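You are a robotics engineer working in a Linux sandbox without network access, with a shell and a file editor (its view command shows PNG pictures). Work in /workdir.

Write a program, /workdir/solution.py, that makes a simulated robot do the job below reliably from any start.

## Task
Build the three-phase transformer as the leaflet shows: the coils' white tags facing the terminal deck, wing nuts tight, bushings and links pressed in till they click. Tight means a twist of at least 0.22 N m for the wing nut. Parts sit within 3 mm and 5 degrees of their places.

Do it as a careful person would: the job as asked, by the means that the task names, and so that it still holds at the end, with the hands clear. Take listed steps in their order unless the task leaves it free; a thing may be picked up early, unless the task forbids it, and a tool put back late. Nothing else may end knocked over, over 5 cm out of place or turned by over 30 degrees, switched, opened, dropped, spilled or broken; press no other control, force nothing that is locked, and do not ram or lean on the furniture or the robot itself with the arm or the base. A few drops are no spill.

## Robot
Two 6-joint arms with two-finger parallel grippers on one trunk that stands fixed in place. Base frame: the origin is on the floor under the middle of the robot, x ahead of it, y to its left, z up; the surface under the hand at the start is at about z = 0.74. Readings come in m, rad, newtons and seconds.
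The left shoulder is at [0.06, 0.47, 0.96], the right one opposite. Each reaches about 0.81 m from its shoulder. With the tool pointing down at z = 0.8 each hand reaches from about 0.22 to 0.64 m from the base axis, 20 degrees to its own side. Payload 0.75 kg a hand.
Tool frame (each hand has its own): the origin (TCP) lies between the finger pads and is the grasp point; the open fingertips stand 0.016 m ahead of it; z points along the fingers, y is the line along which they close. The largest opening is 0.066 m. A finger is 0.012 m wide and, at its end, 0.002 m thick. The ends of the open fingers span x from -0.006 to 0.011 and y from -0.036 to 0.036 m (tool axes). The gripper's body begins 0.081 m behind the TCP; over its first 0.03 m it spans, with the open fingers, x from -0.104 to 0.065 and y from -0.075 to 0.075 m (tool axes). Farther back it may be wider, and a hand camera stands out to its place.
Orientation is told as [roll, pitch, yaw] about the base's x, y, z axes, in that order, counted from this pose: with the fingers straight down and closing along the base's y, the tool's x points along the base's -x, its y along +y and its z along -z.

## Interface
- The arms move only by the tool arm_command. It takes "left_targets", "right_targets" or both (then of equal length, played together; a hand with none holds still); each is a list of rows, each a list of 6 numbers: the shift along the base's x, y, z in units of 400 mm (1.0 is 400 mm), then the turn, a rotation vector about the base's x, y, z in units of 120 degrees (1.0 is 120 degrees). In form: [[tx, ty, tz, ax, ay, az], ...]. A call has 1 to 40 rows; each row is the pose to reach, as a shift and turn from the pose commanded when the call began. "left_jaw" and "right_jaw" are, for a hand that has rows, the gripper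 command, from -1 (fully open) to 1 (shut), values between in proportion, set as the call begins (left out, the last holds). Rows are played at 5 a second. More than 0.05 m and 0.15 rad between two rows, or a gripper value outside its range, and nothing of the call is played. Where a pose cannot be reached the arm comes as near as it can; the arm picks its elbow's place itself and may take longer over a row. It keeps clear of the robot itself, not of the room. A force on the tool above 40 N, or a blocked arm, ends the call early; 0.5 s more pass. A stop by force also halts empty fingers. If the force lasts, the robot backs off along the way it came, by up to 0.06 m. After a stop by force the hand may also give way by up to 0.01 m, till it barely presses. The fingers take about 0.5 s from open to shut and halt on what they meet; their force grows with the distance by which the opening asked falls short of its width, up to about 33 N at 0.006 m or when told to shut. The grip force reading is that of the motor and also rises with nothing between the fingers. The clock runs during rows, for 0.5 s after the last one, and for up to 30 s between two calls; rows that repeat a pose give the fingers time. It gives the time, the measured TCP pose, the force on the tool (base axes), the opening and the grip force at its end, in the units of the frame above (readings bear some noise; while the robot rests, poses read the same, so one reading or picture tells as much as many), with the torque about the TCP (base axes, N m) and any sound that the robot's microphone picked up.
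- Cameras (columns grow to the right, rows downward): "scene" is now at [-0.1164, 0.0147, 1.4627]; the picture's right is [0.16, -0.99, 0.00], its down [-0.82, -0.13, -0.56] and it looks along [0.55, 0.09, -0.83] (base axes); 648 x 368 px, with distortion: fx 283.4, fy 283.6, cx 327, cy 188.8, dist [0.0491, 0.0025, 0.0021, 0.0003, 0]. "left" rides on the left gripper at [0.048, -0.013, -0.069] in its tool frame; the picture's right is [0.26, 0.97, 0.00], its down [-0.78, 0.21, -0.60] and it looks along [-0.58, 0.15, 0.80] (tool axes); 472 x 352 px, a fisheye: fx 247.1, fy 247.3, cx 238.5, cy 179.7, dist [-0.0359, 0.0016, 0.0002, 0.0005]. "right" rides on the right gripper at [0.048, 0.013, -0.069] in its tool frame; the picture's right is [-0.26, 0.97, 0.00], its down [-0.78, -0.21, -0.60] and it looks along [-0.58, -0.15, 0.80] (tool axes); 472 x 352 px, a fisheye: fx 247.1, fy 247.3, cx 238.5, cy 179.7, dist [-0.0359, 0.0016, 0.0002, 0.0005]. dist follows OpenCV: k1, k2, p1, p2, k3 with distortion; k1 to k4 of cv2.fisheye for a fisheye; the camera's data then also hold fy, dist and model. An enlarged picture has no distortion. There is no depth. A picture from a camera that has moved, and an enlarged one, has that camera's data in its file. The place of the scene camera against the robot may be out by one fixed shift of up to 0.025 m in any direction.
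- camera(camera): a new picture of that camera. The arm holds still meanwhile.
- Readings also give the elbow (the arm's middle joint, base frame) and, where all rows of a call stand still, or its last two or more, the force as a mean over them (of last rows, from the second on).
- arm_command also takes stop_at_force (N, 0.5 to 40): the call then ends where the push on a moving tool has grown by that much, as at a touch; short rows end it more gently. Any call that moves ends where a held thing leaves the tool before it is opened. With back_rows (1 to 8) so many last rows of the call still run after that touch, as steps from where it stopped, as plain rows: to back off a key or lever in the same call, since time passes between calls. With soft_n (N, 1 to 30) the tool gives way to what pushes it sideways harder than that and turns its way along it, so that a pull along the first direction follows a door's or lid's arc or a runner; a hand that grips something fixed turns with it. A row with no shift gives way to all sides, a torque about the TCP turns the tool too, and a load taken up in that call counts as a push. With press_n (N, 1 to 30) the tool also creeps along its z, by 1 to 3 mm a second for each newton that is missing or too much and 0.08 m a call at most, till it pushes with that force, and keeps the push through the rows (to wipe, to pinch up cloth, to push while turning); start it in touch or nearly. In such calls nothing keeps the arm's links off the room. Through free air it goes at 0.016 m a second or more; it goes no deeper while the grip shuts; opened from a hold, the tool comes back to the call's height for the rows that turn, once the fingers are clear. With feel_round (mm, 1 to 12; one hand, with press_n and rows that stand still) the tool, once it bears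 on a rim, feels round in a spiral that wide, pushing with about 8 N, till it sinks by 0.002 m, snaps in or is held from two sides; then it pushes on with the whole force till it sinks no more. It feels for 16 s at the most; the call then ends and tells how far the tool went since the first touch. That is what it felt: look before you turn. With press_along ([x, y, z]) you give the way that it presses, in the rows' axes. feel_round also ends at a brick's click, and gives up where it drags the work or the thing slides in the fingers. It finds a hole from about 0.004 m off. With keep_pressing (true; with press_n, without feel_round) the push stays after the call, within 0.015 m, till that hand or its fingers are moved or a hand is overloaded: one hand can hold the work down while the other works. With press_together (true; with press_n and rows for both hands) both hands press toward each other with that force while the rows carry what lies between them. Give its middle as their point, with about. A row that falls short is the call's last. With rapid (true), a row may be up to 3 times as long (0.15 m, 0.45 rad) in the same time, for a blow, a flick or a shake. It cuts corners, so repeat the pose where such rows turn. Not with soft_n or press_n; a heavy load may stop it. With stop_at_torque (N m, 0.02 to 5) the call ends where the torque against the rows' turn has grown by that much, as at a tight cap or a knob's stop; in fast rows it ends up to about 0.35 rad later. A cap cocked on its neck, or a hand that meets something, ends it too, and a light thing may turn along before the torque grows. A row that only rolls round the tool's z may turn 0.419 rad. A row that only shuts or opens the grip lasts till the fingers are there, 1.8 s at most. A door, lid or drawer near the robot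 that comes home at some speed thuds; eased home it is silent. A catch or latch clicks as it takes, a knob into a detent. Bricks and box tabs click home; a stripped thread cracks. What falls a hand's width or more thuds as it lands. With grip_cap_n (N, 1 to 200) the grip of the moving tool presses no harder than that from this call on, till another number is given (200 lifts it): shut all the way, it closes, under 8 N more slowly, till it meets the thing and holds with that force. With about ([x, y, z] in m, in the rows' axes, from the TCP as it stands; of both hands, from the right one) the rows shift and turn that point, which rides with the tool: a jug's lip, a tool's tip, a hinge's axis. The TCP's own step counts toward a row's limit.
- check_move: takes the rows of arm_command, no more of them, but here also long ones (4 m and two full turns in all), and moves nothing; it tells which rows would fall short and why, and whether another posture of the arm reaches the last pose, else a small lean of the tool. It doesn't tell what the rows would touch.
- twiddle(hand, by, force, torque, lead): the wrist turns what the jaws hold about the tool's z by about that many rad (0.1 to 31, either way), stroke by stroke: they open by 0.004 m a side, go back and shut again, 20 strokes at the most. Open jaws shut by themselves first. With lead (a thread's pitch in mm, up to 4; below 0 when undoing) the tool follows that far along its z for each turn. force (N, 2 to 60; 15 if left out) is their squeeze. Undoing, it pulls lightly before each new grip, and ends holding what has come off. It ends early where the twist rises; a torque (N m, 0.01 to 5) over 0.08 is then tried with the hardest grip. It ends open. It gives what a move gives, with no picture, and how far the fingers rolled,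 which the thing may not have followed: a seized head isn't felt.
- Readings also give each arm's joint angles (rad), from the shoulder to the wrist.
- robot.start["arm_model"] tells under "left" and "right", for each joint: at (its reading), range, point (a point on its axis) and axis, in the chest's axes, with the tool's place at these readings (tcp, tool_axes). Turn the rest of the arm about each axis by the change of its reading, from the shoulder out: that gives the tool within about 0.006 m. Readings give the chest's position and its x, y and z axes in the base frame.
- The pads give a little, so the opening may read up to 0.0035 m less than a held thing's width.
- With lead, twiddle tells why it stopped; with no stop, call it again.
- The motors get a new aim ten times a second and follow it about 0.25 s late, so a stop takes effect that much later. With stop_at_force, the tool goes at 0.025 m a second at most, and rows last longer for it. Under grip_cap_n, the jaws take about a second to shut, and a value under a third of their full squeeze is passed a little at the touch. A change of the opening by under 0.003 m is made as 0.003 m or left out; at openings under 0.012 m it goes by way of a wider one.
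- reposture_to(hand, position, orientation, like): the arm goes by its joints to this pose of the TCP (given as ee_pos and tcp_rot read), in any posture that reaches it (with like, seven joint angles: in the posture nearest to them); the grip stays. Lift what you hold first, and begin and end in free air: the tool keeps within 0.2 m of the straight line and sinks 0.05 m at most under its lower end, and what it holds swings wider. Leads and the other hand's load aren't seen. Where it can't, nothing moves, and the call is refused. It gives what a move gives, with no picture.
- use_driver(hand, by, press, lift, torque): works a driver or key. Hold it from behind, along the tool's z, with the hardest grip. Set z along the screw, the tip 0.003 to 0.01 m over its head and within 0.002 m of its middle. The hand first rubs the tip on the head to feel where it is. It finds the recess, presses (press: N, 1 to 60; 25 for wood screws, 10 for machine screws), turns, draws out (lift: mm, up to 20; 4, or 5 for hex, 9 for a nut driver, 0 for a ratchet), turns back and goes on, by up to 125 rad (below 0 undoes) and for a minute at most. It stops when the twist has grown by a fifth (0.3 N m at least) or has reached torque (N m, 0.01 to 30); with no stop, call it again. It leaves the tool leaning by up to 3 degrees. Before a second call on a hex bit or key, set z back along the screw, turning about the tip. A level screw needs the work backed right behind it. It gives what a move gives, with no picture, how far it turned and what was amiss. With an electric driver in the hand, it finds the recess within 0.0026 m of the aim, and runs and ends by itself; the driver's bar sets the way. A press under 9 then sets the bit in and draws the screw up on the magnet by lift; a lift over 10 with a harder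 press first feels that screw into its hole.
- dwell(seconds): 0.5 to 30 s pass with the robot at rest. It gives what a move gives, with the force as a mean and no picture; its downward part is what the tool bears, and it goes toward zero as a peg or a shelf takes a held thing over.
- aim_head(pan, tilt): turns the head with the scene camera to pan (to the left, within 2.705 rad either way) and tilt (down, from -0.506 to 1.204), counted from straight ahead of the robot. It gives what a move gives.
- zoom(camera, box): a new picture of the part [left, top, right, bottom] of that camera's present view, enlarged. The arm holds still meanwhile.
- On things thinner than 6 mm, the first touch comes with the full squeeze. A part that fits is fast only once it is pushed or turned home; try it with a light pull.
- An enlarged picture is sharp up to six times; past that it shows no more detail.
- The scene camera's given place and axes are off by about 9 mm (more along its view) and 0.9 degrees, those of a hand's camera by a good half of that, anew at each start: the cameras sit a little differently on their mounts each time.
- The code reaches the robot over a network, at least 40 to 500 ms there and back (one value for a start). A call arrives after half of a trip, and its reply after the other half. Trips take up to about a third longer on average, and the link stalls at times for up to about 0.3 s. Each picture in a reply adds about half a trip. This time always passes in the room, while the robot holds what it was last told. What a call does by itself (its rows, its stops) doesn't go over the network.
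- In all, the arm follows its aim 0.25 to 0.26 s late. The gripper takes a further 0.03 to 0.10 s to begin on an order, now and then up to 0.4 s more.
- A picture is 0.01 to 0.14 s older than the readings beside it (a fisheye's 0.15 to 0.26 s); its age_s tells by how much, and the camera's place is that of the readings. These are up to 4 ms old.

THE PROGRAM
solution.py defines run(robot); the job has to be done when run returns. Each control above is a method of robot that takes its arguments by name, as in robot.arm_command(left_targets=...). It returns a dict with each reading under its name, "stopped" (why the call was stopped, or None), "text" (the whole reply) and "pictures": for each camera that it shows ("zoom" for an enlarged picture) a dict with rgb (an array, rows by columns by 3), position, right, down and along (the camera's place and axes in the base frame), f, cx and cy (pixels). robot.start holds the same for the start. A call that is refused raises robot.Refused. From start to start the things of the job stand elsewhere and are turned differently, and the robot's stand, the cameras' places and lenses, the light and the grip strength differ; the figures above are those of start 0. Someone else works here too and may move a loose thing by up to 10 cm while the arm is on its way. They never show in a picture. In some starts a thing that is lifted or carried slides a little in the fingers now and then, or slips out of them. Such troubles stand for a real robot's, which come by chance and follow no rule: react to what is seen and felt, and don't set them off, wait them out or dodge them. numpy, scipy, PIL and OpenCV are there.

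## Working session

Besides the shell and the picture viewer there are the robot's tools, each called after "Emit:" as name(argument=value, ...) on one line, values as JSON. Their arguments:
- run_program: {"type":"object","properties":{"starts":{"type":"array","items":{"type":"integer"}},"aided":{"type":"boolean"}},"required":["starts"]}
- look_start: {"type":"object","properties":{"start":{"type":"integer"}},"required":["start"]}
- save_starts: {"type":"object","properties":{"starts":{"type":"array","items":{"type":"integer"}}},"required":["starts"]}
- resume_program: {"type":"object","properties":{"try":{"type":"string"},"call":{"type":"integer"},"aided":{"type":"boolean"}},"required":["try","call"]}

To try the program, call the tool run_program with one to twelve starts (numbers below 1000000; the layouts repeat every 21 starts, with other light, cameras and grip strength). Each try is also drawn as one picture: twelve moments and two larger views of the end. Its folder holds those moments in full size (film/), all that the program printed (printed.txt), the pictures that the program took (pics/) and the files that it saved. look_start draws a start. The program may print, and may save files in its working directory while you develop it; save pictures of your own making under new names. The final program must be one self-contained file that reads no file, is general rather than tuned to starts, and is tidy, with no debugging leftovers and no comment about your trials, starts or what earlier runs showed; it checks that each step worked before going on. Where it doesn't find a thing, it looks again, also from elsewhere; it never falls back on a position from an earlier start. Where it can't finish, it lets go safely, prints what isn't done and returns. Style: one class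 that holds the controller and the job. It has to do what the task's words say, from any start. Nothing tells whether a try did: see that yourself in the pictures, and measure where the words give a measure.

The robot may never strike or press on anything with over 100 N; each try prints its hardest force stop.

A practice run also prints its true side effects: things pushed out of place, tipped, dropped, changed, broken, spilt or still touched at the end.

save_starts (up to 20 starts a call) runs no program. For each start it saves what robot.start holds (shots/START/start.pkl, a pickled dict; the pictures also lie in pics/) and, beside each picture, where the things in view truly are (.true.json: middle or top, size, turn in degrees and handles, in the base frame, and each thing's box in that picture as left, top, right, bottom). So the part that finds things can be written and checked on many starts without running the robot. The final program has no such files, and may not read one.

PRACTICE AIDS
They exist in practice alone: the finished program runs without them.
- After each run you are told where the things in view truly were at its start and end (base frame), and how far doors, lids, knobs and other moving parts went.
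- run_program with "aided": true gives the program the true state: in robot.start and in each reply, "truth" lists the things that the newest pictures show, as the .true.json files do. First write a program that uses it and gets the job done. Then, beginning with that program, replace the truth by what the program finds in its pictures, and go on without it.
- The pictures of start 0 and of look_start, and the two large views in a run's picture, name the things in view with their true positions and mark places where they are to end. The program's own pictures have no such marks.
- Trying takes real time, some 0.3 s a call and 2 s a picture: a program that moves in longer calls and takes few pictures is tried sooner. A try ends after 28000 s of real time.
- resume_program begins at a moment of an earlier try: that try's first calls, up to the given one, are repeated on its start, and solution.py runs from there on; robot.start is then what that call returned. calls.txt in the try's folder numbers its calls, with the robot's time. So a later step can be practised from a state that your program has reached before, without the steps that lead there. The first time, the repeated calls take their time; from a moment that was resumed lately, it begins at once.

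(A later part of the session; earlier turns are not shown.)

```bash
cd /workdir && cat src/kin.py src/models.py src/grips.py
```

```text
# ---------------------------------------------------------------- frames

X, Y, Z = np.eye(3)
DOWN = np.diag([-1.0, 1.0, -1.0])


def turn(vector):
    return Rotation.from_rotvec(vector).as_matrix()


def turn_of(matrix):
    return Rotation.from_matrix(matrix[:3, :3]).as_rotvec()


def spin(axis, angle):
    c, s = np.cos(angle), np.sin(angle)
    i, j = (axis + 1) % 3, (axis + 2) % 3
    m = np.zeros(np.shape(angle) + (3, 3))
    m[..., axis, axis], m[..., i, i], m[..., i, j], m[..., j, i], m[..., j, j] = 1, c, -s, s, c
    return m


def pose(position=(0, 0, 0), rotation=np.eye(3)):
    m = np.zeros(max(np.shape(position)[:-1], rotation.shape[:-2]) + (4, 4))
    m[..., :3, :3], m[..., :3, 3], m[..., 3, 3] = rotation, position, 1
    return m


def inverse(m):
    return pose(-m[:3, :3].T @ m[:3, 3], m[:3, :3].T)


def apply(m, points):
    return np.asarray(points) @ m[:3, :3].T + m[:3, 3]


def unit(v):
    return v / np.maximum(np.linalg.norm(v, axis=-1, keepdims=True), 1e-12)


def wrap(angle):
    return (angle + np.pi) % (2 * np.pi) - np.pi


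def aimed(yaw, tilt):
    """Tool axes for fingers that lean by tilt from straight down toward the heading yaw."""
    return spin(2, yaw) @ spin(1, -tilt) @ DOWN


# ---------------------------------------------------------------- arms

SIDE = {"left": -1.0, "right": 1.0}
SHOULDER = {"left": np.array([0.06, 0.47, 0.96]), "right": np.array([0.06, -0.47, 0.96])}
UPPER, ELBOW_SET, FOREARM, HAND = 0.30585, 0.19595, 0.3, 0.1997
LOW = np.array([-3.054, -1.815, 0.035, -3.054, -1.833, -3.054])
HIGH = np.array([3.054, 1.222, 3.107, 3.054, 2.199, 3.054])
STIFFNESS = np.array([43.0, 265.0, 227.0, 78.0, 37.0, 10.4])
PLAY = np.array([1.0, 3.9, 0.6, 2.5, 2.5, 3.5]) * 1e-3
RUB = np.array([0.0, 0.5, 0.7, 0.0, 0.0, 0.0])


def chain(hand, q):
    """Tool pose, and a point and the direction of each joint's axis."""
    s, start = SIDE[hand], SHOULDER[hand]
    r1 = spin(2, s * q[0])
    elbow = start + r1 @ spin(1, q[1] + ELBOW_SET) @ Z * UPPER
    r3 = r1 @ spin(1, q[1] + q[2])
    wrist = elbow + r3[:, 2] * FOREARM
    r4 = r3 @ spin(2, s * q[3])
    r6 = r4 @ spin(1, q[4]) @ spin(2, s * q[5])
    points = np.array([start, start, elbow, wrist, wrist, wrist])
    axes = np.array([s * Z, r1[:, 1], r1[:, 1], s * r3[:, 2], r4[:, 1], s * r6[:, 2]])
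    return pose(wrist + r6[:, 2] * HAND, r6), points, axes


def solve_arm(hand, tools):
    """Joint angles for one tool pose or many, with the elbow up and the wrist bent forward."""
    s = SIDE[hand]
    v = tools[..., :3, 3] - tools[..., :3, 2] * HAND - SHOULDER[hand]
    far = np.linalg.norm(v, axis=-1)
    bend = np.arccos(np.clip((far ** 2 - UPPER ** 2 - FOREARM ** 2) / (2 * UPPER * FOREARM), -1, 1))
    heading = np.arctan2(v[..., 1], v[..., 0])
    lean = np.arccos(v[..., 2] / far) - np.arctan2(FOREARM * np.sin(bend), UPPER + FOREARM * np.cos(bend))
    m = np.swapaxes(spin(2, heading) @ spin(1, lean + bend), -1, -2) @ tools[..., :3, :3]
    return np.stack([s * heading, lean - ELBOW_SET, bend + ELBOW_SET, s * np.arctan2(m[..., 1, 2], m[..., 0, 2]),
                     np.arccos(np.clip(m[..., 2, 2], -1, 1)), s * np.arctan2(m[..., 2, 1], -m[..., 2, 0])], -1)


def jacobian(hand, q, point=None):
    tool, points, axes = chain(hand, q)
    return np.vstack([np.cross(axes, (tool[:3, 3] if point is None else point) - points).T, axes.T])


def droop(hand, q, load=0.0):
    """How far the weight of the arm and its load bends each soft joint, and the play that friction leaves it."""
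    tool, points, axes = chain(hand, q)
    weights = [(points[2], 2, 14.0), (points[3] + 0.08 * tool[:3, 2], 6, 5.0), (tool[:3, 3], 6, load)]
    bent = sum((np.cross(at - points, -weight * Z) * axes).sum(1) * (np.arange(6) < bearers)
               for at, bearers, weight in weights) / STIFFNESS
    return bent, PLAY + RUB * np.abs(bent)


def strain(q, load):
    """The moment that the shoulder bears in one posture or many."""
    upper, fore = q[..., 1] + ELBOW_SET, q[..., 1] + q[..., 2]
    outward = np.cos(q[..., 4]) * np.sin(fore) + np.sin(q[..., 4]) * np.cos(q[..., 3]) * np.cos(fore)
    return (6.65 + load * UPPER) * np.sin(upper) + (4.18 + load * FOREARM) * np.sin(fore) + (1.0 + load * HAND) * outward


def shoulder_held(hand, q, angle):
    """The posture with the shoulder at this angle instead, and the tool at the same height and slant."""
    height = UPPER * (np.cos(q[1] + ELBOW_SET) - np.cos(angle + ELBOW_SET)) + FOREARM * np.cos(q[1] + q[2])
    other = np.r_[q[0], angle, np.arccos(np.clip(height / FOREARM, -1, 1)) - angle, q[3:]]
    tool, points, _ = chain(hand, q)
    return solve_arm(hand, pose(chain(hand, other)[1][3] - points[3]) @ tool)


def awkwardness(hand, tools, slack=0.0):
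    """A cost for each tool pose; infinite out of reach and too near a joint's limit or a singular posture."""
    q = solve_arm(hand, tools)
    bend, wrist = q[..., 2] - ELBOW_SET, q[..., 4]
    room = (np.minimum(q - LOW, HIGH - q) * [1, 4, 1, 1, 1, 1]).min(-1)
    cost = 3 * np.maximum(0.6 - bend, 0) + 2 * np.maximum(0.5 - wrist, 0) + 2 * np.maximum(0.4 - room, 0)
    return np.where(np.minimum(np.minimum(bend, wrist) - 0.1, room) < 0.15 - slack, np.inf, cost + 0.1 * q[..., 3] ** 2)


def permitted(q):
    """The nearest posture that keeps off the joints' limits, the stretched elbow and the straight wrist."""
    return np.clip(q, np.maximum(LOW + 0.1, [-4, -4, 0.4, -4, 0.2, -4]), HIGH - [0.1, 0.0, 0.1, 0.1, 0.1, 0.1])


def between(first, last, share):
    """The pose that share of the way from first to last."""
    return pose(first[:3, 3] + share * (last - first)[:3, 3],
                turn(share * turn_of(last[:3, :3] @ first[:3, :3].T)) @ first[:3, :3])


def joint_steps(hand, first, last, stride=0.028, swing=0.11):
    """Joint angles on the straight way between two postures, so close that the tool makes short steps."""
    rates = [jacobian(hand, first + share * (last - first)) @ (last - first) for share in (0, 0.25, 0.5, 0.75, 1)]
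    count = int(max(max(np.linalg.norm(r[:3]) / stride, np.linalg.norm(r[3:]) / swing) for r in rates)) + 1
    return [first + (last - first) * (i + 1) / count for i in range(count)]
# ---------------------------------------------------------------- the kit and the gripper

TABLE = 0.74
PITCH = 68.0
LIMB_FOOT, LIMB_TOP, STUD_TOP = 34.0, 112.0, 142.5
DECK, PIN_X, PIN_TOP, SOCKET_X, SOCKET_TOP = 22.0, -64.2, 35.2, -98.2, 31.5


def base_shape():
    pieces = [box((-119, 35), (-119, 119), (0, 12.4), "grey", seen=False),
              box((-114.8, -44.4), (-97.5, 97.5), (12.4, DECK), "brown", step=4),
              box((-12.7, 12.7), (-82, 82), (12, LIMB_FOOT - 1), "grey", seen=False)]
    for s in (-1, 1):
        pieces += [box(sorted((s * 12.5, s * 21.4)), (-97.7, 97.7), (12.4, LIMB_FOOT), "maroon", step=4),
                   rod(3, (LIMB_TOP, STUD_TOP), "steel", (0, s * PITCH), 0.8, 2)]
        pieces += [rod(10.85, (DECK, SOCKET_TOP), "blue", (SOCKET_X, s * y), 1.5, 2.5) for y in (22, 46.1)]
    for y, paint in ((PITCH, "yellow"), (0, "green"), (-PITCH, "red")):
        pieces += [rod(12.75, (LIMB_FOOT - 1, LIMB_TOP), "grey", (0, y), 1.5),
                   rod(2.5, (DECK, PIN_TOP), "brass", (PIN_X, y), 1.2, 2),
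                   box((-104.9, -90.8), (y - 8, y + 8), (DECK, DECK + 0.3), paint, step=2.5)]
    return shape(*pieces)


def tube(bore, radius, height, paint, lead, bands=()):
    wall = [(radius - 0.7, 0), (radius, 0.7), (radius, height - 0.7), (radius - 0.7, height)]
    stripes = [(radius, z, p) for low, high in bands for z, p in ((low, "copper"), (high, paint))]
    mouth = [(bore, lead), (bore + lead, 0)]
    before, after = mouth + wall[:2], wall[2:] + [(bore + lead, height), (bore, height - lead)] + mouth
    return lathe([(r, z, paint) for r, z in before] + stripes + [(r, z, paint) for r, z in after],
                 solids=[(bore, wall)], step=2.5)


def outer_coil(paint):
    return shape(tube(20.5, 29, 56, paint, 2, [(4, 13.8), (42.2, 52)]),
                 box((22.4, 30.1), (-7.1, 7.1), (11.8, 56.4), "white", step=1.2))


def nut_shape():
    boss = [(7.2, 0), (8, 0.8), (8, 11.4), (7.2, 12.2)]
    wing = [(5, 1.6), (14, 5), (18, 11), (18, 19), (15, 22), (10, 21), (5, 9.9)]
    return shape(lathe([(r, z, "brass") for r, z in [(0, 0)] + boss + [(0, 12.2)]], solids=[(0, boss)], step=1.2),
                 *[hull([(s * x, y, z) for x, z in wing for y in (-2, 2)], "brass", step=1.2) for s in (-1, 1)])


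def bushing_shape():
    foot = [(10.7, 0), (11.7, 1), (11.7, 13), (10.7, 14)]
    sheds = [[(8, z - 2), (12.8, z - 0.3), (12.8, z + 0.3), (8, z + 3)] for z in (16, 25.7, 35.6)]
    profile = [(r, z, "brass") for r, z in [(0, 0)] + foot[:3]]
    profile += [(r, z, "white") for r, z in foot[3:] + sum(sheds, [])[1:] + [(8, 42.8)]]
    profile += [(r, z, "brass") for r, z in [(5.9, 42.8), (5.9, 46.9), (2.9, 46.9), (2.9, 53), (0, 53)]]
    stretches = [foot, [(8, 14), (8, 42.8)], [(5.9, 42.8), (5.9, 46.9)], [(2.9, 46.9), (2.9, 53)]] + sheds
    return shape(lathe(profile, solids=[(0, s) for s in stretches], step=1.5))


def link_shape():
    pin = [(1.1, -8.0), (1.9, -6.4), (1.9, 0)]
    return shape(box((-18, 18), (-7.1, 7.1), (0, 26.2), "blue", 1.0, step=2),
                 *[lathe([(r, z, "brass") for r, z in [(0, -8.3)] + pin], (x, 0), 0.8, [(0, pin)]) for x in (-12, 12)])


def yoke_shape():
    return shape(box((-81, 81), (-12, 12), (0, 21), "grey", sharp=True),
                 *[box((x - 6.5, x + 6.5), (-6.5, 6.5), (20.9, 21.1), "white", step=2) for x in (-PITCH, PITCH)])


def rest_shape():
    return shape(box((-52, 52), (-23, 23), (0, 4.5), "tan"),
                 *[box((x - 9, x + 9), (-14, 14), (4.5, 22), "tan", step=6) for x in (-27, 27)])


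def finger_pieces(opening):
    tip = [(-2.5, 0, 16), (7.5, 0, 16), (-2.5, 1.67, 16), (7.5, 1.67, 16)]
    waist = [(-15.2, 3.44, -20), (17.5, 3.44, -20), (-15.2, 18, -20), (14.4, 18, -20)]
    root = [(x, y, z) for x, z in ((-26, -50), (24, -40), (-26, -81), (22, -81)) for y in (7, 31)]
    pieces = []
    for s in (-1, 1):
        end, rest = (np.array(c) * [1, s, 1] + [0, s * opening / MM / 2, 0] for c in (tip + waist, waist + root))
        pieces += [hull(end, "dark", step=1.5), hull(rest, "dark", seen=False)]
        pieces[-2].edges = pieces[-2].edges[pieces[-2].edges[:, 2] > -0.019]
    return pieces


def palm_pieces(hand):
    side = SIDE[hand]
    blocks = [((-20, 26), (-75, 75), (-111, -81)), ((-22, 26), (-18, 18), (-150, -111)),
              ((-104, -58), (-22, 22), (-128, -84)), ((-60, -20), (-14, 14), (-140, -108)),
              ((26, 50), (side * 8 - 7, side * 8 + 7), (-98, -80)), ((45, 65), (side * 15 - 9, side * 15 + 9), (-90, -70)),
              ((-24, 24), (-30, 30), (-220, -150))]
    return [box(*b, "dark", seen=False) for b in blocks]


@cache
def fingers_shape(millimetres):
    return shape(*finger_pieces(millimetres * MM))


@cache
def gripper_skin(hand, millimetres):
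    """Points on the gripper at that opening, and the room that each should keep from other things."""
    pieces = finger_pieces(millimetres * MM)
    groups = [(pieces[::2], 0.003, 0.001), (pieces[1::2], 0.007, 0.003), (palm_pieces(hand), 0.011, 0.005)]
    points = [skin([s for p in group for s in p.solids], spacing) for group, spacing, _ in groups]
    return np.vstack(points), np.concatenate([np.full(len(p), g[2]) for p, g in zip(points, groups)])


BASE = base_shape()
SHAPES = {"ring": shape(tube(13.55, 28, 11, "tan", 0.9)),
          "inner": shape(tube(13.4, 19.5, 64, "white", 2.3, [(4.5, 59.5)])),
          "yellow": outer_coil("yellow"), "green": outer_coil("green"), "red": outer_coil("red"),
          "yoke": yoke_shape(), "nut": nut_shape(), "bushing": bushing_shape(), "link": link_shape(),
          "rest": rest_shape()}
PLATFORM = (shape(box((-300, 170), (-700, 700), (700, 840), "dark", seen=False)), pose())
LEAFLET = shape(hull([(x, y, z) for x, z in ((125, 0), (255, 280), (320, 280), (320, 0)) for y in (-220, 220)], "white",
                     seen=False))
CLUTTER = shape(box((150, 800), (-700, 700), (700, 810), "dark", seen=False))
# ---------------------------------------------------------------- grips and seats

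WIDEST = 0.066


def pinches(width, point, depth, yaws=(0,), cost=0.0):
    """Tool poses in a part's frame that close on it across the yaw, with the pads that deep over the point (mm)."""
    pad = pose(np.array([-2.5, 0, -depth]) * MM)
    return [(pose(np.array(point) * MM, aimed(yaw, tilt)) @ pad, width * MM, cost)
            for yaw in yaws for tilt in np.radians(np.arange(-175, 180, 10))]


@cache
def grips_of(kind):
    """The ways to hold a part that keep the rest of the gripper off it."""
    quarter, all_round = (np.pi / 2,), np.arange(24) * np.pi / 12
    found = {"ring": lambda: pinches(56, (0, 0, 9), 11),
             "inner": lambda: pinches(39, (0, 0, 54), 10) + pinches(39, (0, 0, 32), 9, cost=0.3),
             "yoke": lambda: pinches(24, (0, 0, 13), 9),
             "nut": lambda: pinches(36, (0, 0, 15), 12, quarter),
             "bushing": lambda: pinches(25.6, (0, 0, 27), 11),
             "link": lambda: pinches(36, (0, 0, 16), 13, quarter)}.get(
        kind, lambda: pinches(58, (0, 0, 47), 11, all_round))()
    usable = []
    for tool, width, cost in found:
        points, margins = gripper_skin("right", int(min(width / MM + 8, 66)))
        if clearance(apply(tool, points), margins, [(SHAPES[kind], pose())]) > 0:
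            usable.append((tool, width, cost))
    tools, widths, costs = map(np.array, zip(*usable))
    return SimpleNamespace(tools=tools, widths=widths, costs=costs)


@cache
def skin_of(kind, spacing=0.008):
    return skin(SHAPES[kind].solids, spacing)


def rough_pinches(tools, part, span):
    """Centre these tool poses on what lies within span of them; returns them, the widths and how unsure each hold is."""
    middle, points = middle_of(part), apply(part.where, skin_of(part.kind, 0.0015 + 0.025 * SHAPES[part.kind].reach))
    points = points[np.linalg.norm((points - middle)[:, :2], axis=1) < 0.045]
    local = (points - tools[:, None, :3, 3]).astype(np.float32) @ tools[:, :3, :3].astype(np.float32)
    back = 0.016 - local[..., 2]
    inside = np.minimum(back, 0.005 + 0.3 * back - np.abs(local[..., 0] - 0.0025))
    inside[(back > 0.036) | (np.abs(local[..., 1]) > span)] = -1
    reaches, slopes, touches = [], [], []
    for side in (1, -1):
        rim, pad, core = (np.where(inside > margin, side * local[..., 1] - 0.095 * back, -1)
                          for margin in (-0.0015, 0.0, 0.003))
        near = pad > pad.max(1, keepdims=True) - 0.0007
        reaches.append(pad.max(1))
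        slopes.append((rim.max(1) - core.max(1)) / 0.0045)
        touches.append((local * near[..., None]).sum(1) / near.sum(1, keepdims=True))
    widths, slope = reaches[0] + reaches[1], np.maximum(*slopes)
    skew = np.linalg.norm((touches[0] - touches[1])[:, ::2], axis=1) / np.maximum(widths, 0.005)
    held = (tools @ pose((touches[0] + touches[1]) / 2))[:, :3, 3]
    lever = np.linalg.norm((held - middle)[:, :2], axis=1) * WEIGHTS.get(part.kind, 0.5)
    sound = (widths > 0.005) & (widths < 0.0595) & (slope < 0.7) & (skew < 1.1) & (lever < 0.06)
    return (tools @ pose(np.outer(reaches[0] - reaches[1], Y) / 2), widths,
            np.where(sound, 2 * sum(slopes) + 2 * skew + 25 * lever, np.inf))


def seat(kind, x, y, z, entry, yaw=None, releases=((0, 0),)):
    """A part's place on the base and the height of what it is threaded over (mm).

    It may be let go in any of the listed ways: so many mm short of its place and leaning by so many degrees.
    """
    where = pose(np.array([x, y, z]) * MM, spin(2, yaw or 0.0))
    ways = [SimpleNamespace(where=nudged(where, np.radians([0, 0, 0, 0, -lean, 0]), apply(where, 0.003 * Z)),
                            gap=gap * MM, lean=lean, cost=0.06 * gap + 0.4 * lean + 3 * (lean > 0)) for gap, lean in releases]
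    mouth = z + 64 if kind in COILS else LIMB_TOP if kind in ("ring", "inner") else entry
    return SimpleNamespace(kind=kind, where=where, rise=(entry - z) * MM, mouth=(mouth - z) * MM, releases=ways,
                           copies=np.array(ROUND) if yaw is None else KIT[kind].copies,
                           fast=kind not in ("nut", "bushing", "link"))


def seats_in_order():
    limbs = [(0, LIMB_TOP), (PITCH, STUD_TOP), (-PITCH, STUD_TOP)]
    slides = [(gap, 0) for gap in (0, 15, 30, 45, 60)]
    return ([seat("ring", 0, y, LIMB_FOOT, top, None, slides) for y, top in limbs]
            + [seat("inner", 0, y, LIMB_FOOT + 11, top, None, slides[:4]) for y, top in limbs]
            + [seat(kind, 0, y, LIMB_FOOT + 11, top, np.pi, slides[:4]) for kind, (y, top) in zip(COILS, limbs)]
            + [seat("yoke", 0, 0, LIMB_TOP, STUD_TOP, np.pi / 2, [(0, 0), (19, 5), (22, 10), (24, 15), (25, 20)])]
            + [seat("nut", 0, y, LIMB_TOP + 21, STUD_TOP) for y in (PITCH, -PITCH)]
            + [seat("bushing", PIN_X, y, DECK, PIN_TOP) for y in (0, PITCH, -PITCH)]
            + [seat("link", SOCKET_X, y, SOCKET_TOP, SOCKET_TOP + 8.3, np.pi / 2) for y in (34, -34)])
```

```bash
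cd /workdir && cat src/survey.py src/finding.py
```

```text
    # ------------------------------------------------------------ surveying the table

    def find_base(self):
        """Look for the base from the head, in several directions if need be."""
        for pan in (0.0, 0.25, -0.25):
            self.call("aim_head", pan=pan, tilt=0.9)
            self.lenses = dict(self.lenses, scene=self.call("camera", camera="scene")["pictures"]["scene"])
            view = self.scene_view(np.array(list(product((0.36, 0.8), pan + np.array([-0.38, 0.38]), (TABLE, 0.85)))))
            eye, fits = view.where[:3, 3], []
            tries = [slide(view, BASE, pose((x, pan + y, TABLE)), 0.035)
                     for x, y in product(np.arange(0.44, 0.75, 0.06), np.arange(-0.27, 0.28, 0.06))]
            for where, _ in sorted(tries, key=lambda entry: -entry[1])[:5]:
                where = pose(eye + (where[:3, 3] - eye) * (TABLE - eye[2]) / (where[2, 3] - eye[2]))
                fits.append(refine([view], BASE, where, where, belief((30, 30, 1), (0.5, 0.5, 15)), (), (6, 5, 4, 3, 3)))
            best = max(fits, key=lambda fit: fit.support)
            if best.score > 0.55 and best.support > 150:
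                self.base = pose((*best.where[:2, 3], TABLE), spin(2, turn_of(best.where)[2]))
                return True
        return False

    def calibrate(self):
        """Learn where the base stands and how far the arms' and the cameras' readings are out."""
        if not (all(self.park(arm) for arm in self.arms) and self.find_base()):
            return False
        self.fixtures = [PLATFORM, (LEAFLET, self.base), (CLUTTER, pose())]
        for arm in self.arms:
            if not any(self.calibrate_lens(arm) > 0.6 for _ in range(3)):
                return False
        for arm in self.arms:
            if not (any(self.calibrate_arm(arm) for _ in range(3)) and self.park(arm)):
                return False
        self.fixtures = [PLATFORM, (LEAFLET, self.base)]
        view, where = self.scene_view(apply(self.base, BASE.corners * 1.4)), self.base
        for radius in (0.05, 0.012):
            where = slide(view, BASE, where, radius)[0]
        found = refine([view], BASE, where, where, belief(20, 0.9), (), (10, 8, 6, 4, 3, 3))
        self.scene_fix = self.base @ inverse(found.where)
        return found.score > 0.5

    def loose(self, kind=None):
        held = [arm.held for arm in self.arms]
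        return [p for p in self.parts if p.seat is None and kind in (None, p.kind) and not any(p is h for h in held)]

    def missing(self, kind):
        return KIT[kind].count - sum(part.kind == kind for part in self.parts)

    def forget(self, part):
        self.parts = [p for p in self.parts if p is not part]

    def gather(self, views):
        """Add the parts that these views show and that are not known yet."""
        for usual, kind in product((True, False), KIT):
            if self.missing(kind):
                others = self.blockers() + [(*fixture, 0.0) for fixture in self.fixtures if fixture[0] is not CLUTTER]
                false = [where for name, where in self.phantoms if name == kind]
                for fit in seek(views, kind, self.missing(kind) + len(false), self.top, others,
                                KIT[kind].ups[:1] if usual else KIT[kind].ups):
                    if self.missing(kind) and sum(np.linalg.norm(middle_of(fit) - where) < 0.012 for where in false) < 2:
                        self.parts.append(SimpleNamespace(kind=kind, where=fit.where, perch=None, seat=None))

    def survey(self):
        """Look over the whole table from the head and bring the list of loose parts up to date."""
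        for arm in self.arms:
            self.park(arm)
        views = [self.scene_view(np.array(list(product(xs, (y - 0.22, y + 0.22), (TABLE, TABLE + 0.06)))))
                 for xs in ((0.18, 0.52), (0.46, 0.82)) for y in (-0.51, -0.17, 0.17, 0.51)]
        if self.top is None:
            self.top = table_top(views)
        for part in self.loose():
            body, others, middle = SHAPES[part.kind], self.blockers(part), middle_of(part)
            view = max(views, key=lambda v: (v.size / 2 - np.abs(project(v, middle)[0] - v.size / 2)).min())
            found = refine([view], body, part.where, part.where, belief(3, 3), others, (6, 4, 3, 3))
            if found.score < 0.45 and found.count > 0.4 * len(outline(view, body, part.where).index):
                self.forget(part)
        self.gather(views)

    def search(self, kinds):
        """Look from the hands, behind the base first, till no part of these kinds is missing."""
        points = [apply(self.base, (0.075, y, 0)) for y in (-0.07, 0.07)]
        points += [np.array([x, y, TABLE]) for y in (-0.17, -0.44, 0.17, 0.44) for x in (0.62, 0.36)]
        known, self.fixtures = self.fixtures, self.fixtures + [(CLUTTER, pose())]
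        for point in points:
            if not any(map(self.missing, kinds)):
                break
            arm, other = sorted(self.arms, key=lambda arm: SIDE[arm.hand] * point[1])
            self.park(other)
            self.set_jaws(arm, WIDEST)
            postures = self.outlooks(arm, point, (-0.6, 0.7))
            slants = [unit((chain(arm.hand, q)[0] @ arm.lens)[:3, 3] - point)[2] for q in postures]
            if slants and self.travel(arm, postures[np.argmax(slants)], 0.025):
                self.gather([self.hand_view(arm, point + CUBE * (0.14, 0.15, 0))])
        self.fixtures = known
# ---------------------------------------------------------------- finding things on the table

CELL = 0.002
MAP_X, MAP_Y = np.arange(0.16, 0.9, CELL), np.arange(-0.76, 0.76, CELL)


def resting(kind, up, place, yaw):
    """The pose of a part that lies on the table with its direction up on top and its middle over the place."""
    body = SHAPES[kind]
    tipped = spin(0, np.arccos(up[2])) if abs(up[2]) > 0.99 else turn(unit(np.cross(up, Z)) * np.arccos(up[2]))
    rotation = spin(2, yaw) @ tipped
    return pose((*(place[:2] - (rotation @ body.middle)[:2]), TABLE - (body.corners @ up).min()), rotation)


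def grounded(kind, where):
    """This pose of a part, raised or lowered till it touches the table."""
    return pose((TABLE - apply(where, SHAPES[kind].corners)[:, 2].min()) * Z) @ where


def cells_of(points):
    """The cells of the table's map under these points."""
    cells = ((points[..., :2] - (MAP_X[0], MAP_Y[0])) / CELL).round()
    return np.clip(cells, 0, (len(MAP_X) - 1, len(MAP_Y) - 1)).astype(np.int32)


def middle_of(part):
    return apply(part.where, SHAPES[part.kind].middle)


def covered(view, others):
    """A mask of what these things cover in the view."""
    mask = np.zeros(view.rgb.shape[:2], np.float32)
    for body, where, _ in others:
        for solid in body.solids:
            pixels, depth = project(view, apply(where, solid))
            if depth.min() > 0.01:
                cv2.fillConvexPoly(mask, cv2.convexHull(pixels.round().astype(np.int32)), 1.0)
    return cv2.dilate(mask, np.ones((5, 5)))


def table_map(views, height, others):
    """The views' colours, seen from above at that height over the table, and which view shows each cell (or -1)."""
    cells = np.stack(np.meshgrid(MAP_X, MAP_Y, [TABLE + height], indexing="ij"), -1)[:, :, 0]
    colours, source, best = np.zeros(cells.shape, np.float32), np.full(cells.shape[:2], -1), np.zeros(cells.shape[:2])
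    for i, view in enumerate(views):
        pixels, depth = project(view, cells)
        inside = np.minimum(pixels, view.size - 1 - pixels).min(-1) * depth / view.f * (depth > 0.03)
        better = (inside > best) & (sample(covered(view, others), pixels) == 0)
        colours[better], source[better] = sample(smoothed(view, 0.7), pixels)[better], i
        best[better] = inside[better]
    return colours, source


def bare_table(colours, source):
    return likeness(tint(colours), PAINTS.index("table")) * (source >= 0)


def table_top(views):
    """A mask of the map's cells that belong to the table."""
    bare = cv2.blur(bare_table(*table_map(views, 0.0, ())), (5, 5)) > 0.4
    _, labels = cv2.connectedComponents(cv2.erode(bare.astype(np.uint8), np.ones((5, 5))))
    middle = np.bincount(labels[(labels > 0) & (np.abs(MAP_Y) < 0.4)], minlength=2)
    cells = np.argwhere(np.isin(labels, np.nonzero(middle > 0.1 * middle.max())[0]))
    return cv2.fillConvexPoly(np.zeros(bare.shape, np.uint8), cv2.convexHull(cells[:, ::-1].astype(np.int32)), 1)


def blots(views, kind, top, others):
    """Places on the table's top where the views show much of the kind's paint, each with the view that shows it."""
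    body, paint = SHAPES[kind], KIT[kind].paint
    colours, source = table_map(views, np.ptp(body.corners @ KIT[kind].ups[0]) * 0.6, others)
    alike, bare, light = likeness(tint(colours), paint) * (source >= 0) * top, bare_table(colours, source), colours.max(-1)
    shade = light / (cv2.blur(bare * light, (61, 61)) / (cv2.blur(bare, (61, 61)) + 1e-4) + 1e-4)
    alike *= {"white": np.clip((shade - 0.8) * 3, 0, 1), "grey": np.clip((1.1 - shade) * 5, 0, 1)}.get(PAINTS[paint], 1)
    spread = np.sort(np.ptp(body.corners, axis=0))[1] / CELL
    near, wide = (cv2.GaussianBlur(alike, (0, 0), share * spread) for share in (0.35, 1.2))
    strength = near - 0.7 * wide
    rows, columns = np.nonzero((strength >= cv2.dilate(strength, np.ones((15, 15)))) & (strength > 0.04))
    source = cv2.dilate(source.astype(np.int16), np.ones((21, 21))) * (source < 0) + source * (source >= 0)
    return [(np.array([MAP_X[rows[i]], MAP_Y[columns[i]]]), views[source[rows[i], columns[i]]])
            for i in np.argsort(-strength[rows, columns])]


def tag_turn(view, body, where, others):
    """The turn about a coil's axis that brings its tag onto the view's white, how clearly, and the rim's share in sight."""
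    turns = pose(rotation=spin(2, np.arange(180) * np.pi / 90))
    profile = np.array([(r, 0, 56.3) for r in (24, 25.5, 27)] + [(29.4, 0, z) for z in (53, 50, 47, 40, 18, 14, 8, 4)]) * MM
    points, normals = (np.einsum("aij,pj->api", (where @ turns)[:, :3, :3], rows).reshape(-1, 3)
                       for rows in (profile, np.array([Z] * 3 + [X] * 8)))
    points += where[:3, 3]
    pixels, facing = project(view, points)[0], (unit(view.where[:3, 3] - points) * normals).sum(1)
    seen = ((pixels > 1) & (pixels < view.size - 2)).all(1) & (facing > 0.15)
    for blocker, place, grow in [(body, where, -0.0012)] + list(others):
        seen &= ~hidden(view.where[:3, 3], points, blocker, place, grow)
    colours = sample(smoothed(view, 0.7), pixels.reshape(180, -1, 2))
    white, seen = likeness(tint(colours), PAINTS.index("white")), seen.reshape(180, -1) * 1.0

    def around(values, half):
        return sum(np.roll(values, shift, 0) for shift in range(-half, half + 1))

    on, count = around(white * seen, 7), around(seen, 7)
    beside, rest = around(white * seen, 16) - on, around(seen, 16) - count
    stripe = (on - count * beside / np.maximum(rest, 1)) * (rest > 3)
    gain = stripe @ np.where(profile[:, 2] > 0.01, 1, -1) / np.sqrt(15 * count.sum(1) + 200)
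    return turns[np.argmax(gain)], gain.max(), seen[:, :3].mean()


def fit_part(views, kind, start, expected, prior, others, reaches):
    """Fit a part to the views; a turned part is not let spin, except that a coil follows its tag, also upside down."""
    body, axis, tag = SHAPES[kind], np.r_[0, 0, 0, expected[:3, 2]], 0.0
    fit = refine(views, body, start, expected, prior + np.outer(axis, axis) * 1e5 * (kind in TURNED), others, reaches)
    if kind in COILS:
        spun, tag, rim = tag_turn(views[0], body, fit.where, others)
        other_spun, other_tag, _ = tag_turn(views[0], body, fit.where @ UPENDED, others)
        upended = other_tag > tag + 0.3 or rim > 0.95 and tag < 0.05
        spun, tag = (UPENDED @ other_spun, other_tag) if upended else (spun, tag)
        if upended or tag > 0.3:
            other = refine(views, body, fit.where @ spun, expected @ spun, prior + np.outer(axis, axis) * 1e3, others,
                           reaches[-4:])
            fit = other if other.score > fit.score - 0.04 else fit
    fit.kind, fit.tag = kind, tag
    return fit


def match(view, kind, place, ups, others, radius):
    """The best fit to the view of a part of this kind that lies within radius of the place."""
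    body, eye, tries = SHAPES[kind], view.where[:3, 3], []
    for up in ups:
        copies = 1 if abs(up[2]) < 0.99 else 24 if kind in TURNED else 2
        for yaw in np.arange(0, 2 * np.pi / copies - 0.01, np.pi / 12 if body.reach < 0.055 else np.pi / 24):
            where = resting(kind, up, place, yaw)
            slid, strength = slide(view, body, where, radius, others)
            ray, middle = apply(slid, body.middle) - eye, apply(where, body.middle)
            tries.append((strength, pose(eye + ray * (middle - eye)[2] / ray[2] - middle) @ where))
    fits = []
    for _, where in sorted(tries, key=lambda entry: -entry[0])[:4]:
        fit = fit_part([view], kind, where, where, belief((15, 15, 3), (2, 2, 20)), others, (7, 5, 4, 3, 3))
        whole = len(outline(view, body, fit.where).index)
        fit.merit = fit.support / (0.7 * fit.count + 0.3 * whole + 5)
        fits.append(fit)
    return max(fits, key=lambda fit: fit.merit)


def overlap(kind, where, things):
    """How deep a part at this pose would lie within these things."""
    points = apply(where, SHAPES[kind].corners * 0.9 + SHAPES[kind].middle * 0.1)
    return -clearance(points, np.zeros(len(points)), things, 0.001)


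def seek(views, kind, count, top, others, ups):
    """Up to count parts of this kind that the views show beside the other things."""
    fits, radius = [], max(0.012, 0.5 * SHAPES[kind].reach)
    for place, view in blots(views, kind, top, others)[:count + 5]:
        fits.append(match(view, kind, place, ups, others, radius))
        if fits[-1].merit > 0.3 and radius > 0.02:
            fits.append(match(view, kind, middle_of(fits[-1]), ups, others, 0.012))
    found = []
    for fit in sorted(fits, key=lambda fit: -fit.merit):
        taken = list(others) + [(SHAPES[kind], part.where) for part in found]
        apart = all(np.linalg.norm(middle_of(fit) - middle_of(part)) > 0.015 for part in found)
        if fit.merit > 0.42 and len(found) < count and apart and overlap(kind, fit.where, taken) < 0.004:
            found.append(fit)
    return found
```

```bash
cd /workdir && cat src/vision.py && cat tools/dev.py exp/common.py exp/full.py
```

```text
# ---------------------------------------------------------------- matching shapes to pictures

TABLE_COLOUR = np.array([0.72, 0.88, 1.10])
# For each paint: its tint, how far that scatters, and the share of it that gloss may leave.
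TINTS = {"grey": (-0.01, -0.09, 0.1, 0.3), "steel": (0.0, -0.04, 0.12, 0.3), "white": (0.02, 0.02, 0.1, 0.0),
         "brown": (0.37, 0.3, 0.12, 0.55), "maroon": (0.63, 0.31, 0.15, 0.55), "blue": (-0.26, -0.57, 0.09, 0.8),
         "brass": (0.21, 0.5, 0.12, 0.55), "tan": (0.15, 0.33, 0.09, 0.6), "copper": (0.48, 0.5, 0.12, 0.55),
         "yellow": (0.2, 0.66, 0.12, 0.55), "green": (-0.64, 0.06, 0.14, 0.55), "red": (0.71, 0.31, 0.13, 0.55),
         "dark": (0.04, 0.02, 0.14, 0.55), "table": (-0.13, -0.25, 0.05, 0.75)}
TINT_TABLE = np.array([TINTS[p] for p in PAINTS], np.float32)


def tint(rgb):
    top = rgb.max(-1) + 0.04
    return np.stack([(rgb[..., 0] - rgb[..., 1]) / top, ((rgb[..., 0] + rgb[..., 1]) / 2 - rgb[..., 2]) / top], -1)


def likeness(tints, paint):
    """How well tints fit a paint, from 0 to 1."""
    wanted, spread = TINT_TABLE[paint, :2], TINT_TABLE[paint, 2]
    share = np.clip((tints * wanted).sum(-1) / ((wanted ** 2).sum(-1) + 1e-6), TINT_TABLE[paint, 3], 1.25)
    return np.exp(-0.5 * ((tints - share[..., None] * wanted) ** 2).sum(-1) / spread ** 2)


def camera_pose(picture):
    left, _, right = np.linalg.svd(np.array([picture["right"], picture["down"], picture["along"]]).T)
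    return pose(picture["position"], left @ right)


def frame_box(lens, where, points):
    """The box round these points in the whole picture of a camera with this lens and pose."""
    local = apply(inverse(where), points)
    local[:, 2] = np.maximum(local[:, 2], 0.2 * np.linalg.norm(local, axis=1))
    matrix = np.array([[lens["f"], 0, lens["cx"]], [0, lens["fy"], lens["cy"]], [0, 0, 1]])
    mapping = cv2.fisheye.projectPoints if lens["model"] == "fisheye" else cv2.projectPoints
    pixels = mapping(local[None], np.zeros(3), np.zeros(3), matrix, np.array(lens["dist"], float))[0].reshape(-1, 2)
    size = np.array(lens["rgb"].shape[1::-1])
    return np.r_[np.clip(pixels.min(0), 0, size - 40), np.clip(pixels.max(0), 40, size)]


def table_gains(rgb):
    """Colour gains that give the table its usual colour."""
    pixels = rgb.reshape(-1, 3) + 1.0
    red, green, blue = pixels.T
    table = pixels[(blue > red * 1.1) & (blue < red * 2.1) & (green > red * 1.02) & (green < blue)]
    if len(table) < 500:
        return np.ones(3)
    gains = TABLE_COLOUR / np.median(table / table.mean(1, keepdims=True), 0)
    return gains / gains.mean()


def make_view(picture, where, gains):
    rgb = (picture["rgb"] / 255.0 * gains).astype(np.float32)
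    return SimpleNamespace(rgb=rgb, where=where, f=picture["f"], centre=np.array([picture["cx"], picture["cy"]]) - 0.5,
                           size=np.array(rgb.shape[1::-1]), blurred={})


def smoothed(view, sigma):
    if sigma not in view.blurred:
        view.blurred[sigma] = cv2.GaussianBlur(view.rgb, (0, 0), sigma)
    return view.blurred[sigma]


def project(view, points):
    local = apply(inverse(view.where), points)
    depth = np.maximum(local[..., 2:], 1e-3)
    return local[..., :2] / depth * view.f + view.centre, depth[..., 0]


def sample(image, pixels):
    return cv2.remap(image, np.ascontiguousarray(pixels, np.float32), None, cv2.INTER_LINEAR,
                     borderMode=cv2.BORDER_REPLICATE)


def outline(view, body, where, others=(), most=500):
    """The body's edge points that this view shows, with their normals in the picture, pointing off the paint."""
    rows, eye = body.edges, apply(inverse(where), view.where[:3, 3])
    sight = unit(eye - rows[:, :3])
    first, second = (sight * rows[:, 6:9]).sum(1), (sight * rows[:, 9:12]).sum(1)
    crease = (rows[:, 17] > 0) & (np.minimum(first, second) > 0.08)
    index = np.nonzero(((first > 0) != (second > 0)) | crease)[0]
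    points = apply(where, rows[index, :3])
    pixels, depth = project(view, points)
    inside = (depth > 0.015) & (pixels > 3).all(1) & (pixels < view.size - 4).all(1)
    index, points = index[inside], points[inside]
    for blocker, place, grow in [(body, where, -0.0002)] + list(others):
        free = ~hidden(view.where[:3, 3], points, blocker, place, grow)
        index, points = index[free], points[free]
    if len(index) > most:
        index = index[np.linspace(0, len(index) - 1, most).astype(int)]
    rows, crease, front = rows[index], crease[index], first[index] > 0
    pixels, _ = project(view, apply(where, rows[:, :3]))
    along = unit(project(view, apply(where, rows[:, :3] + 1e-4 * rows[:, 3:6]))[0] - pixels)
    normals = np.column_stack([along[:, 1], -along[:, 0]])
    away = np.where(crease[:, None], -rows[:, 12:15], rows[:, 6:9] + rows[:, 9:12])
    normals *= np.sign(((project(view, apply(where, rows[:, :3] + 1e-4 * away))[0] - pixels) * normals).sum(1))[:, None]
    return SimpleNamespace(index=index, points=rows[:, :3], pixels=pixels, normals=normals, crease=crease,
                           paint=np.where(front, rows[:, 15], rows[:, 16]).astype(int))


def edge_strength(inner, outer, paint, crease):
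    contrast = np.linalg.norm(inner - outer, axis=-1) / (inner.max(-1) + outer.max(-1) + 0.15)
    own = likeness(tint(inner), paint)
    other = np.where(crease, 1, 1 - 0.6 * likeness(tint(outer), paint))
    return contrast / (contrast + 0.12) * (0.1 + 0.9 * own) * other


def find_edges(view, seen, reach):
    """For each outline point: how far along its normal the best edge lies, and how clear that is."""
    steps = np.arange(-reach - 3, reach + 4)
    along = np.column_stack([-seen.normals[:, 1], seen.normals[:, 0]])
    line = seen.pixels[:, None] + steps[:, None] * seen.normals[:, None]
    colours = sum(sample(smoothed(view, 0.7), line + k * along[:, None]) for k in (-1.0, 0.0, 1.0)) / 3
    slope = np.linalg.norm(colours[:, 2:] - colours[:, :-2], axis=2)[:, 1:-1]
    before, here, after = slope[:, :-2], slope[:, 1:-1], slope[:, 2:]
    strength = edge_strength(colours[:, 1:-5], colours[:, 5:-1], seen.paint[:, None], seen.crease[:, None])
    strength = strength * ((here >= before) & (here > after))
    shift = steps[3:-3] + 0.5 * (before - after) / np.minimum(before - 2 * here + after, -1e-6)
    best = np.argmax(strength * np.exp(-0.5 * (steps[3:-3] / (0.6 * reach)) ** 2), axis=1)
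    row = np.arange(len(best))
    return np.where(strength[row, best] > 0, shift[row, best], reach), strength[row, best]


def nudged(where, step, pivot):
    """The pose shifted by step[:3] and turned by step[3:] about the pivot."""
    rotation = turn(step[3:])
    return pose(pivot + step[:3] + rotation @ (where[:3, 3] - pivot), rotation @ where[:3, :3])


def offset(where, origin, pivot):
    """The step that nudges origin to where."""
    return np.r_[apply(where @ inverse(origin), pivot) - pivot, turn_of(where[:3, :3] @ origin[:3, :3].T)]


def belief(shift, angle, axes=np.eye(3)):
    """Information matrix of a pose known to so many mm and degrees along and about these axes."""
    weights = np.r_[np.broadcast_to(np.multiply(shift, MM), 3), np.broadcast_to(np.radians(angle), 3)] ** -2.0
    both = np.kron(np.eye(2), axes)
    return both @ np.diag(weights) @ both.T


def refine(views, body, start, expected, prior, others=(), reaches=(8, 6, 4, 3, 3)):
    """Fit the body's pose to the edges in the views; prior tells how firmly the expected pose is held."""
    where, pivot = start, apply(expected, body.middle)
    result = SimpleNamespace(where=start, score=0.0, count=0, support=0.0, information=prior)
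    for reach in reaches:
        slopes, misses, strengths = [], [], []
        for view in views:
            seen = outline(view, body, where, others)
            if len(seen.index) == 0:
                continue
            miss, strength = find_edges(view, seen, reach)
            points = apply(where, seen.points)
            depth = project(view, points)[1]
            across = np.column_stack([seen.normals * view.f, -(seen.normals * (seen.pixels - view.centre)).sum(1)])
            push = across @ view.where[:3, :3].T / depth[:, None]
            slopes.append(np.column_stack([push, np.cross(points - pivot, push)]))
            misses.append(miss)
            strengths.append(strength)
        if sum(map(len, misses)) < 8:
            return result
        slope, miss, strength = np.vstack(slopes), np.concatenate(misses), np.concatenate(strengths)
        strayed, step = offset(where, expected, pivot), np.zeros(6)
        for scale in (0.7 * reach, 0.4 * reach, 0.25 * reach):
            weight = np.minimum(strength / 0.4, 1) ** 2 / (1 + ((miss - slope @ step) / scale) ** 2) ** 2 * 0.5
            information = slope.T @ (slope * weight[:, None]) + prior
            step = np.linalg.solve(information, slope.T @ (weight * miss) - prior @ strayed)
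        where = nudged(where, step, pivot)
        agree = np.minimum(strength / 0.4, 1) * np.exp(-0.5 * ((miss - slope @ step) / 1.2) ** 2)
        result = SimpleNamespace(where=where, score=agree.mean(), count=len(agree), support=agree.sum(),
                                 information=information)
    return result


def slide(view, body, where, radius, others=(), cells=7):
    """Shift the body across the line of sight, by up to radius, to where its outline fits best."""
    seen = outline(view, body, where, others, most=150)
    if len(seen.index) < 8:
        return where, 0.0
    depth = np.median(project(view, apply(where, seen.points))[1])
    cell = max(1.0, round(radius * view.f / depth / cells))
    grid = np.array(list(product(np.arange(-cells, cells + 1) * cell, repeat=2)))
    image = smoothed(view, min(0.5 * cell + 0.3, 3.3))
    spots, side = seen.pixels[:, None] + grid, (0.6 * cell + 1) * seen.normals[:, None]
    strength = edge_strength(sample(image, spots - side), sample(image, spots + side), seen.paint[:, None],
                             seen.crease[:, None]).mean(0)
    best = np.argmax(strength * (1 - 0.05 * (grid ** 2).sum(1) / (cells * cell) ** 2))
    return pose(view.where[:3, :2] @ grid[best] * depth / view.f) @ where, strength[best]


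# ================================================================ DEV ONLY
import pickle, time, os
np.set_printoptions(suppress=True, linewidth=200, precision=2)


_refine = refine


def refine(views, body, *a, **k):
    r = _refine(views, body, *a, **k)
    for v in views:
        if hasattr(v, 'fits') and len(v.fits) < 80:
            v.fits.append(([n for n, b in SHAPES.items() if b is body] + ['base' if body is BASE else 'x'])[0:1] + [r.where, r.score, r.support])
    return r


class Dev(TransformerBuilder):
    def __init__(s, robot):
        s.out = open('say.txt', 'w'); s.n = 0; s.log = []; s.views = []; s.last = robot.start; s.t0 = time.time()
        super().__init__(robot)

    def call(s, name, **k):
        r = super().call(name, **k); s.n += 1
        if 'left_ee_pos' in r: s.last = r
        if 'truth' in r: s.truth = r['truth']
        extra = [l for l in r['text'].split('\n') if not l.startswith(('left', 'right', 'time', 'chest', 'head', 'stops so far')) and name not in ('zoom', 'camera')]
        if extra or r.get('stopped'): s.say('   robot:', name, extra, r.get('stopped') or '')
        s.log.append(dict(n=s.n, name=name, args=k, motors=[a.motors for a in s.arms], reply={a: b for a, b in r.items() if a not in ('pictures', 'text', 'truth')}))
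        return r

    def say(s, *a): print(f"[{s.n} v{len(s.views) - 1} {s.last['time']:.0f}s]", *a, flush=True, file=s.out)

    def glide(s, arm, goal, *a, **k):
        ok = super().glide(arm, goal, *a, **k); m = offset(s.tool(arm), goal, goal[:3, 3]) * 1000
        s.say('     glide', ok, 'err', m[:3].round(1), m[3:].round(), 'F', arm.force.round(), 'w', round(arm.opening * 1000, 1)); return ok

    def travel(s, *a, **k):
        ok = super().travel(*a, **k)
        if not ok: s.say('  travel failed')
        return ok

    def sight_part(s, arm, part, *a):
        r = super().sight_part(arm, part, *a); m = offset(r.where, part.where, middle_of(part))
        s.say('   part', part.kind, f'{r.score:.2f}/{r.count}', (m[:3] * 1000).round(1), np.degrees(m[3:]).round(1)); return r

    def sight_load(s, arm, *a):
        g = arm.grip; ok = super().sight_load(arm, *a); m = offset(arm.grip, g, apply(g, SHAPES[arm.held.kind].middle))
        s.say('   load', ok, round(max(f[2] for f in s.views[-1]['fits']), 2), len(s.views[-1]['fits']), (m[:3] * 1000).round(1), np.degrees(m[3:]).round(1)); return ok

    def sight_seat(s, arm, place):
        b = super().sight_seat(arm, place); f = s.views[-1]['fits'][-1]; m = offset(f[1], s.base, apply(s.base @ place.where, (0, 0, place.mouth)))
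        s.say('   seat', f'{f[2]:.2f}/{f[3]:.0f}', (m[:3] * 1000).round(1), np.degrees(m[3:]).round(1)); return b

    def press(s, arm, goal, forces, *a, **k):
        s.say('    press from', round(s.height(arm, goal) * 1000, 1)); s.ref = goal
        w = super().press(arm, goal, forces, *a, **k); s.say('    press', w, 'to', round(s.height(arm, goal) * 1000, 1)); return w

    def follow(s, arm, path, press=0.0, **k):
        r = super().follow(arm, path, press=press, **k)
        if press > 0.9 and k.get('rest'):
            m = offset(s.tool(arm), s.ref, s.ref[:3, 3]) * 1000; s.say('       push', press, m[:3].round(1), m[3:].round(), 'F', arm.force.round(), 'w', round(arm.opening * 1000, 1))
        return r

    def lower(s, arm):
        s.say('TROUBLE lower'); super().lower(arm)

    def put_away(s, arm):
        s.say('  put away, strength', round(arm.strength, 1)); super().put_away(arm)

    def carry_out(s, m, place=None):
        s.checkpoint()
        if m.stroke is not None:
            s.say('MOVE', m.part.kind, m.arm.hand, 'slide', f'{m.cost:.1f}', (middle_of(m.part) * 1000).round(), desc(m.take), (m.stroke * 1000).round(), f'w{m.width*1000:.0f} gain {m.gain:.2f}'); s.ref = m.take
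            return super().carry_out(m, place)
        s.say('MOVE', m.part.kind, m.arm.hand, 'rough' if m.grip is None else f'seat d{m.release.gap*1000:.0f} L{m.release.lean}' if m.release else 'relay', f'{m.cost:.1f}', (middle_of(m.part) * 1000).round(), desc(m.take), desc(m.put), (m.end[:3, 3] * 1000).round(), f'w{m.width*1000:.0f} a{m.aside*1000:.0f} M{strain(solve_arm(m.arm.hand, m.take), WEIGHTS.get(m.part.kind, 0)):.1f}/{m.arm.strength:.1f}')
        return super().carry_out(m, place)

    def set_jaws(s, arm, opening):
        super().set_jaws(arm, opening)
        if opening == 0: s.say('     shut w', round(arm.opening * 1000, 1), 'g', s.last[arm.hand + '_gripper_force'], 'T', arm.torque)

    def best_stroke(s, *a):
        s.checkpoint('nut on'); r = super().best_stroke(*a); s.say('   sweep', r[0].hand, round(np.degrees(r[1][0] - r[1][-1])), [desc(chain(r[0].hand, r[2][i])[0]) for i in (0, len(r[2]) // 2, -1)]); return r

    def sight_nut(s, arm, nut):
        ok = super().sight_nut(arm, nut); s.say('    nut', ok, round(max(f[2] for f in s.views[-1]['fits']), 2), 'yaw', round(np.degrees(np.arctan2(nut.where[1, 0], nut.where[0, 0]))) % 180, 'z', round((nut.where[2, 3] - 0.873) * 1000, 1), s.true_of('nut', middle_of(nut))); return ok

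    def stroke(s, arm, postures):
        n = s.n; r = super().stroke(arm, postures); s.say('    stroke', len(postures) * 6 - 6, 'twist', r, 'calls', s.n - n); return r

    def true_of(s, kind, near):
        T = [t for t in getattr(s, 'truth', []) if dict(green='green outer', yellow='yellow outer', red='red outer').get(kind, kind) in t['name'] and np.linalg.norm(np.array(t['centre']) - near) < 0.03]
        return [('TRUE', [round(c * 1000) for c in t['centre']], t['yaw'], t.get('tilt')) for t in T]

    def inspect(s, place, part=None):
        ok = super().inspect(place, part); home = s.base @ place.where; p = [p for p in s.parts if p.perch is place]
        m = offset(p[-1].where, home, middle_of(p[-1])) if p else np.zeros(6)
        s.say('INSPECT', place.kind, ok, round(max(f[2] for f in s.views[-1]['fits']), 2), (m[:3] * 1000).round(1), np.degrees(m[3:]).round(1), s.true_of(place.kind, apply(home, SHAPES[place.kind].middle))); return ok

    def survey(s):
        super().survey(); s.say('SURVEY missing', [k for k in KIT if s.missing(k)])

    def search(s, kinds):
        n = len(s.views); super().search(kinds)
        if len(s.views) > n: s.say('SEARCH', len(s.views) - n, 'missing', [k for k in KIT if s.missing(k)])

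    def recover(s, place):
        s.tries = getattr(s, 'tries', 0) + 1; super().recover(place)
        if s.tries > 3: raise RuntimeError('dev: enough tries')

    def fill(s, place):
        s.tries = 0
        if place.kind == 'nut' and s.open_seats(['yoke']): return
        try: super().fill(place)
        except RuntimeError as e:
            s.say('GAVE UP', place.kind, e)
            if any(a.held for a in s.arms): raise

    def peek(s, point, r=0.06): return s.scene_view(np.asarray(point) + r * CUBE)

    def keep(s, view, camera):
        s.views.append(dict(n=s.n, camera=camera, rgb=cv2.imencode('.png', (np.clip(view.rgb, 0, 1) * 255).astype(np.uint8))[1], where=view.where, f=view.f, centre=view.centre,
                            base=s.base, tools=[s.tool(a) for a in s.arms], openings=[a.opening for a in s.arms], held=[(a.held.kind, a.grip) if a.held else None for a in s.arms],
                            parts=[dict(kind=p.kind, where=p.where) for p in s.parts]))
        view.fits = s.views[-1]['fits'] = []
        return view

    def scene_view(s, *a, **k): return s.keep(super().scene_view(*a, **k), 'scene')

    def hand_view(s, arm, *a, **k): return s.keep(super().hand_view(arm, *a, **k), arm.hand)

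    def checkpoint(s, label=''):
        state = {k: v for k, v in vars(s).items() if k not in ('robot', 'troubles', 'log', 'views', 'last', 'out', 'n', 'truth')}
        pickle.dump(state, open(f'ckpt_{s.n}.pkl', 'wb')); label and s.say('checkpoint', label)

    def restore(s, path):
        vars(s).update(pickle.load(open('/workdir/runs/' + path, 'rb'))); s.reserved = []; s.t0 = time.time()
        if 'left_ee_pos' in s.robot.start: s.take_readings(s.robot.start)

    def finish(s):
        pickle.dump(s.log, open('log.pkl', 'wb')); pickle.dump(s.views, open('views.pkl', 'wb')); s.say('real', round(time.time() - s.t0))


def run(robot):
    global print
    import builtins
    job = Dev(robot); plain = builtins.print

    def print(*a, **k):
        if 'file' not in k: job.say('TROUBLE', *a)
        plain(*a, **k)
    try:
        experiment(job)
    except Exception:
        import traceback; job.say('CRASH', traceback.format_exc()[-700:]); raise
    finally:
        job.finish()


def desc(T): return f'h{np.degrees(np.arctan2(T[1,2],T[0,2])):.0f}t{np.degrees(np.arccos(-T[2,2])):.0f}'+('F' if T[2,0]>0 else '')
def go_on(s, kinds=KIT):
    for place in s.open_seats(kinds): s.fill(place)
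    for arm in s.arms: s.park(arm)
def experiment(s):
    s.build()
```

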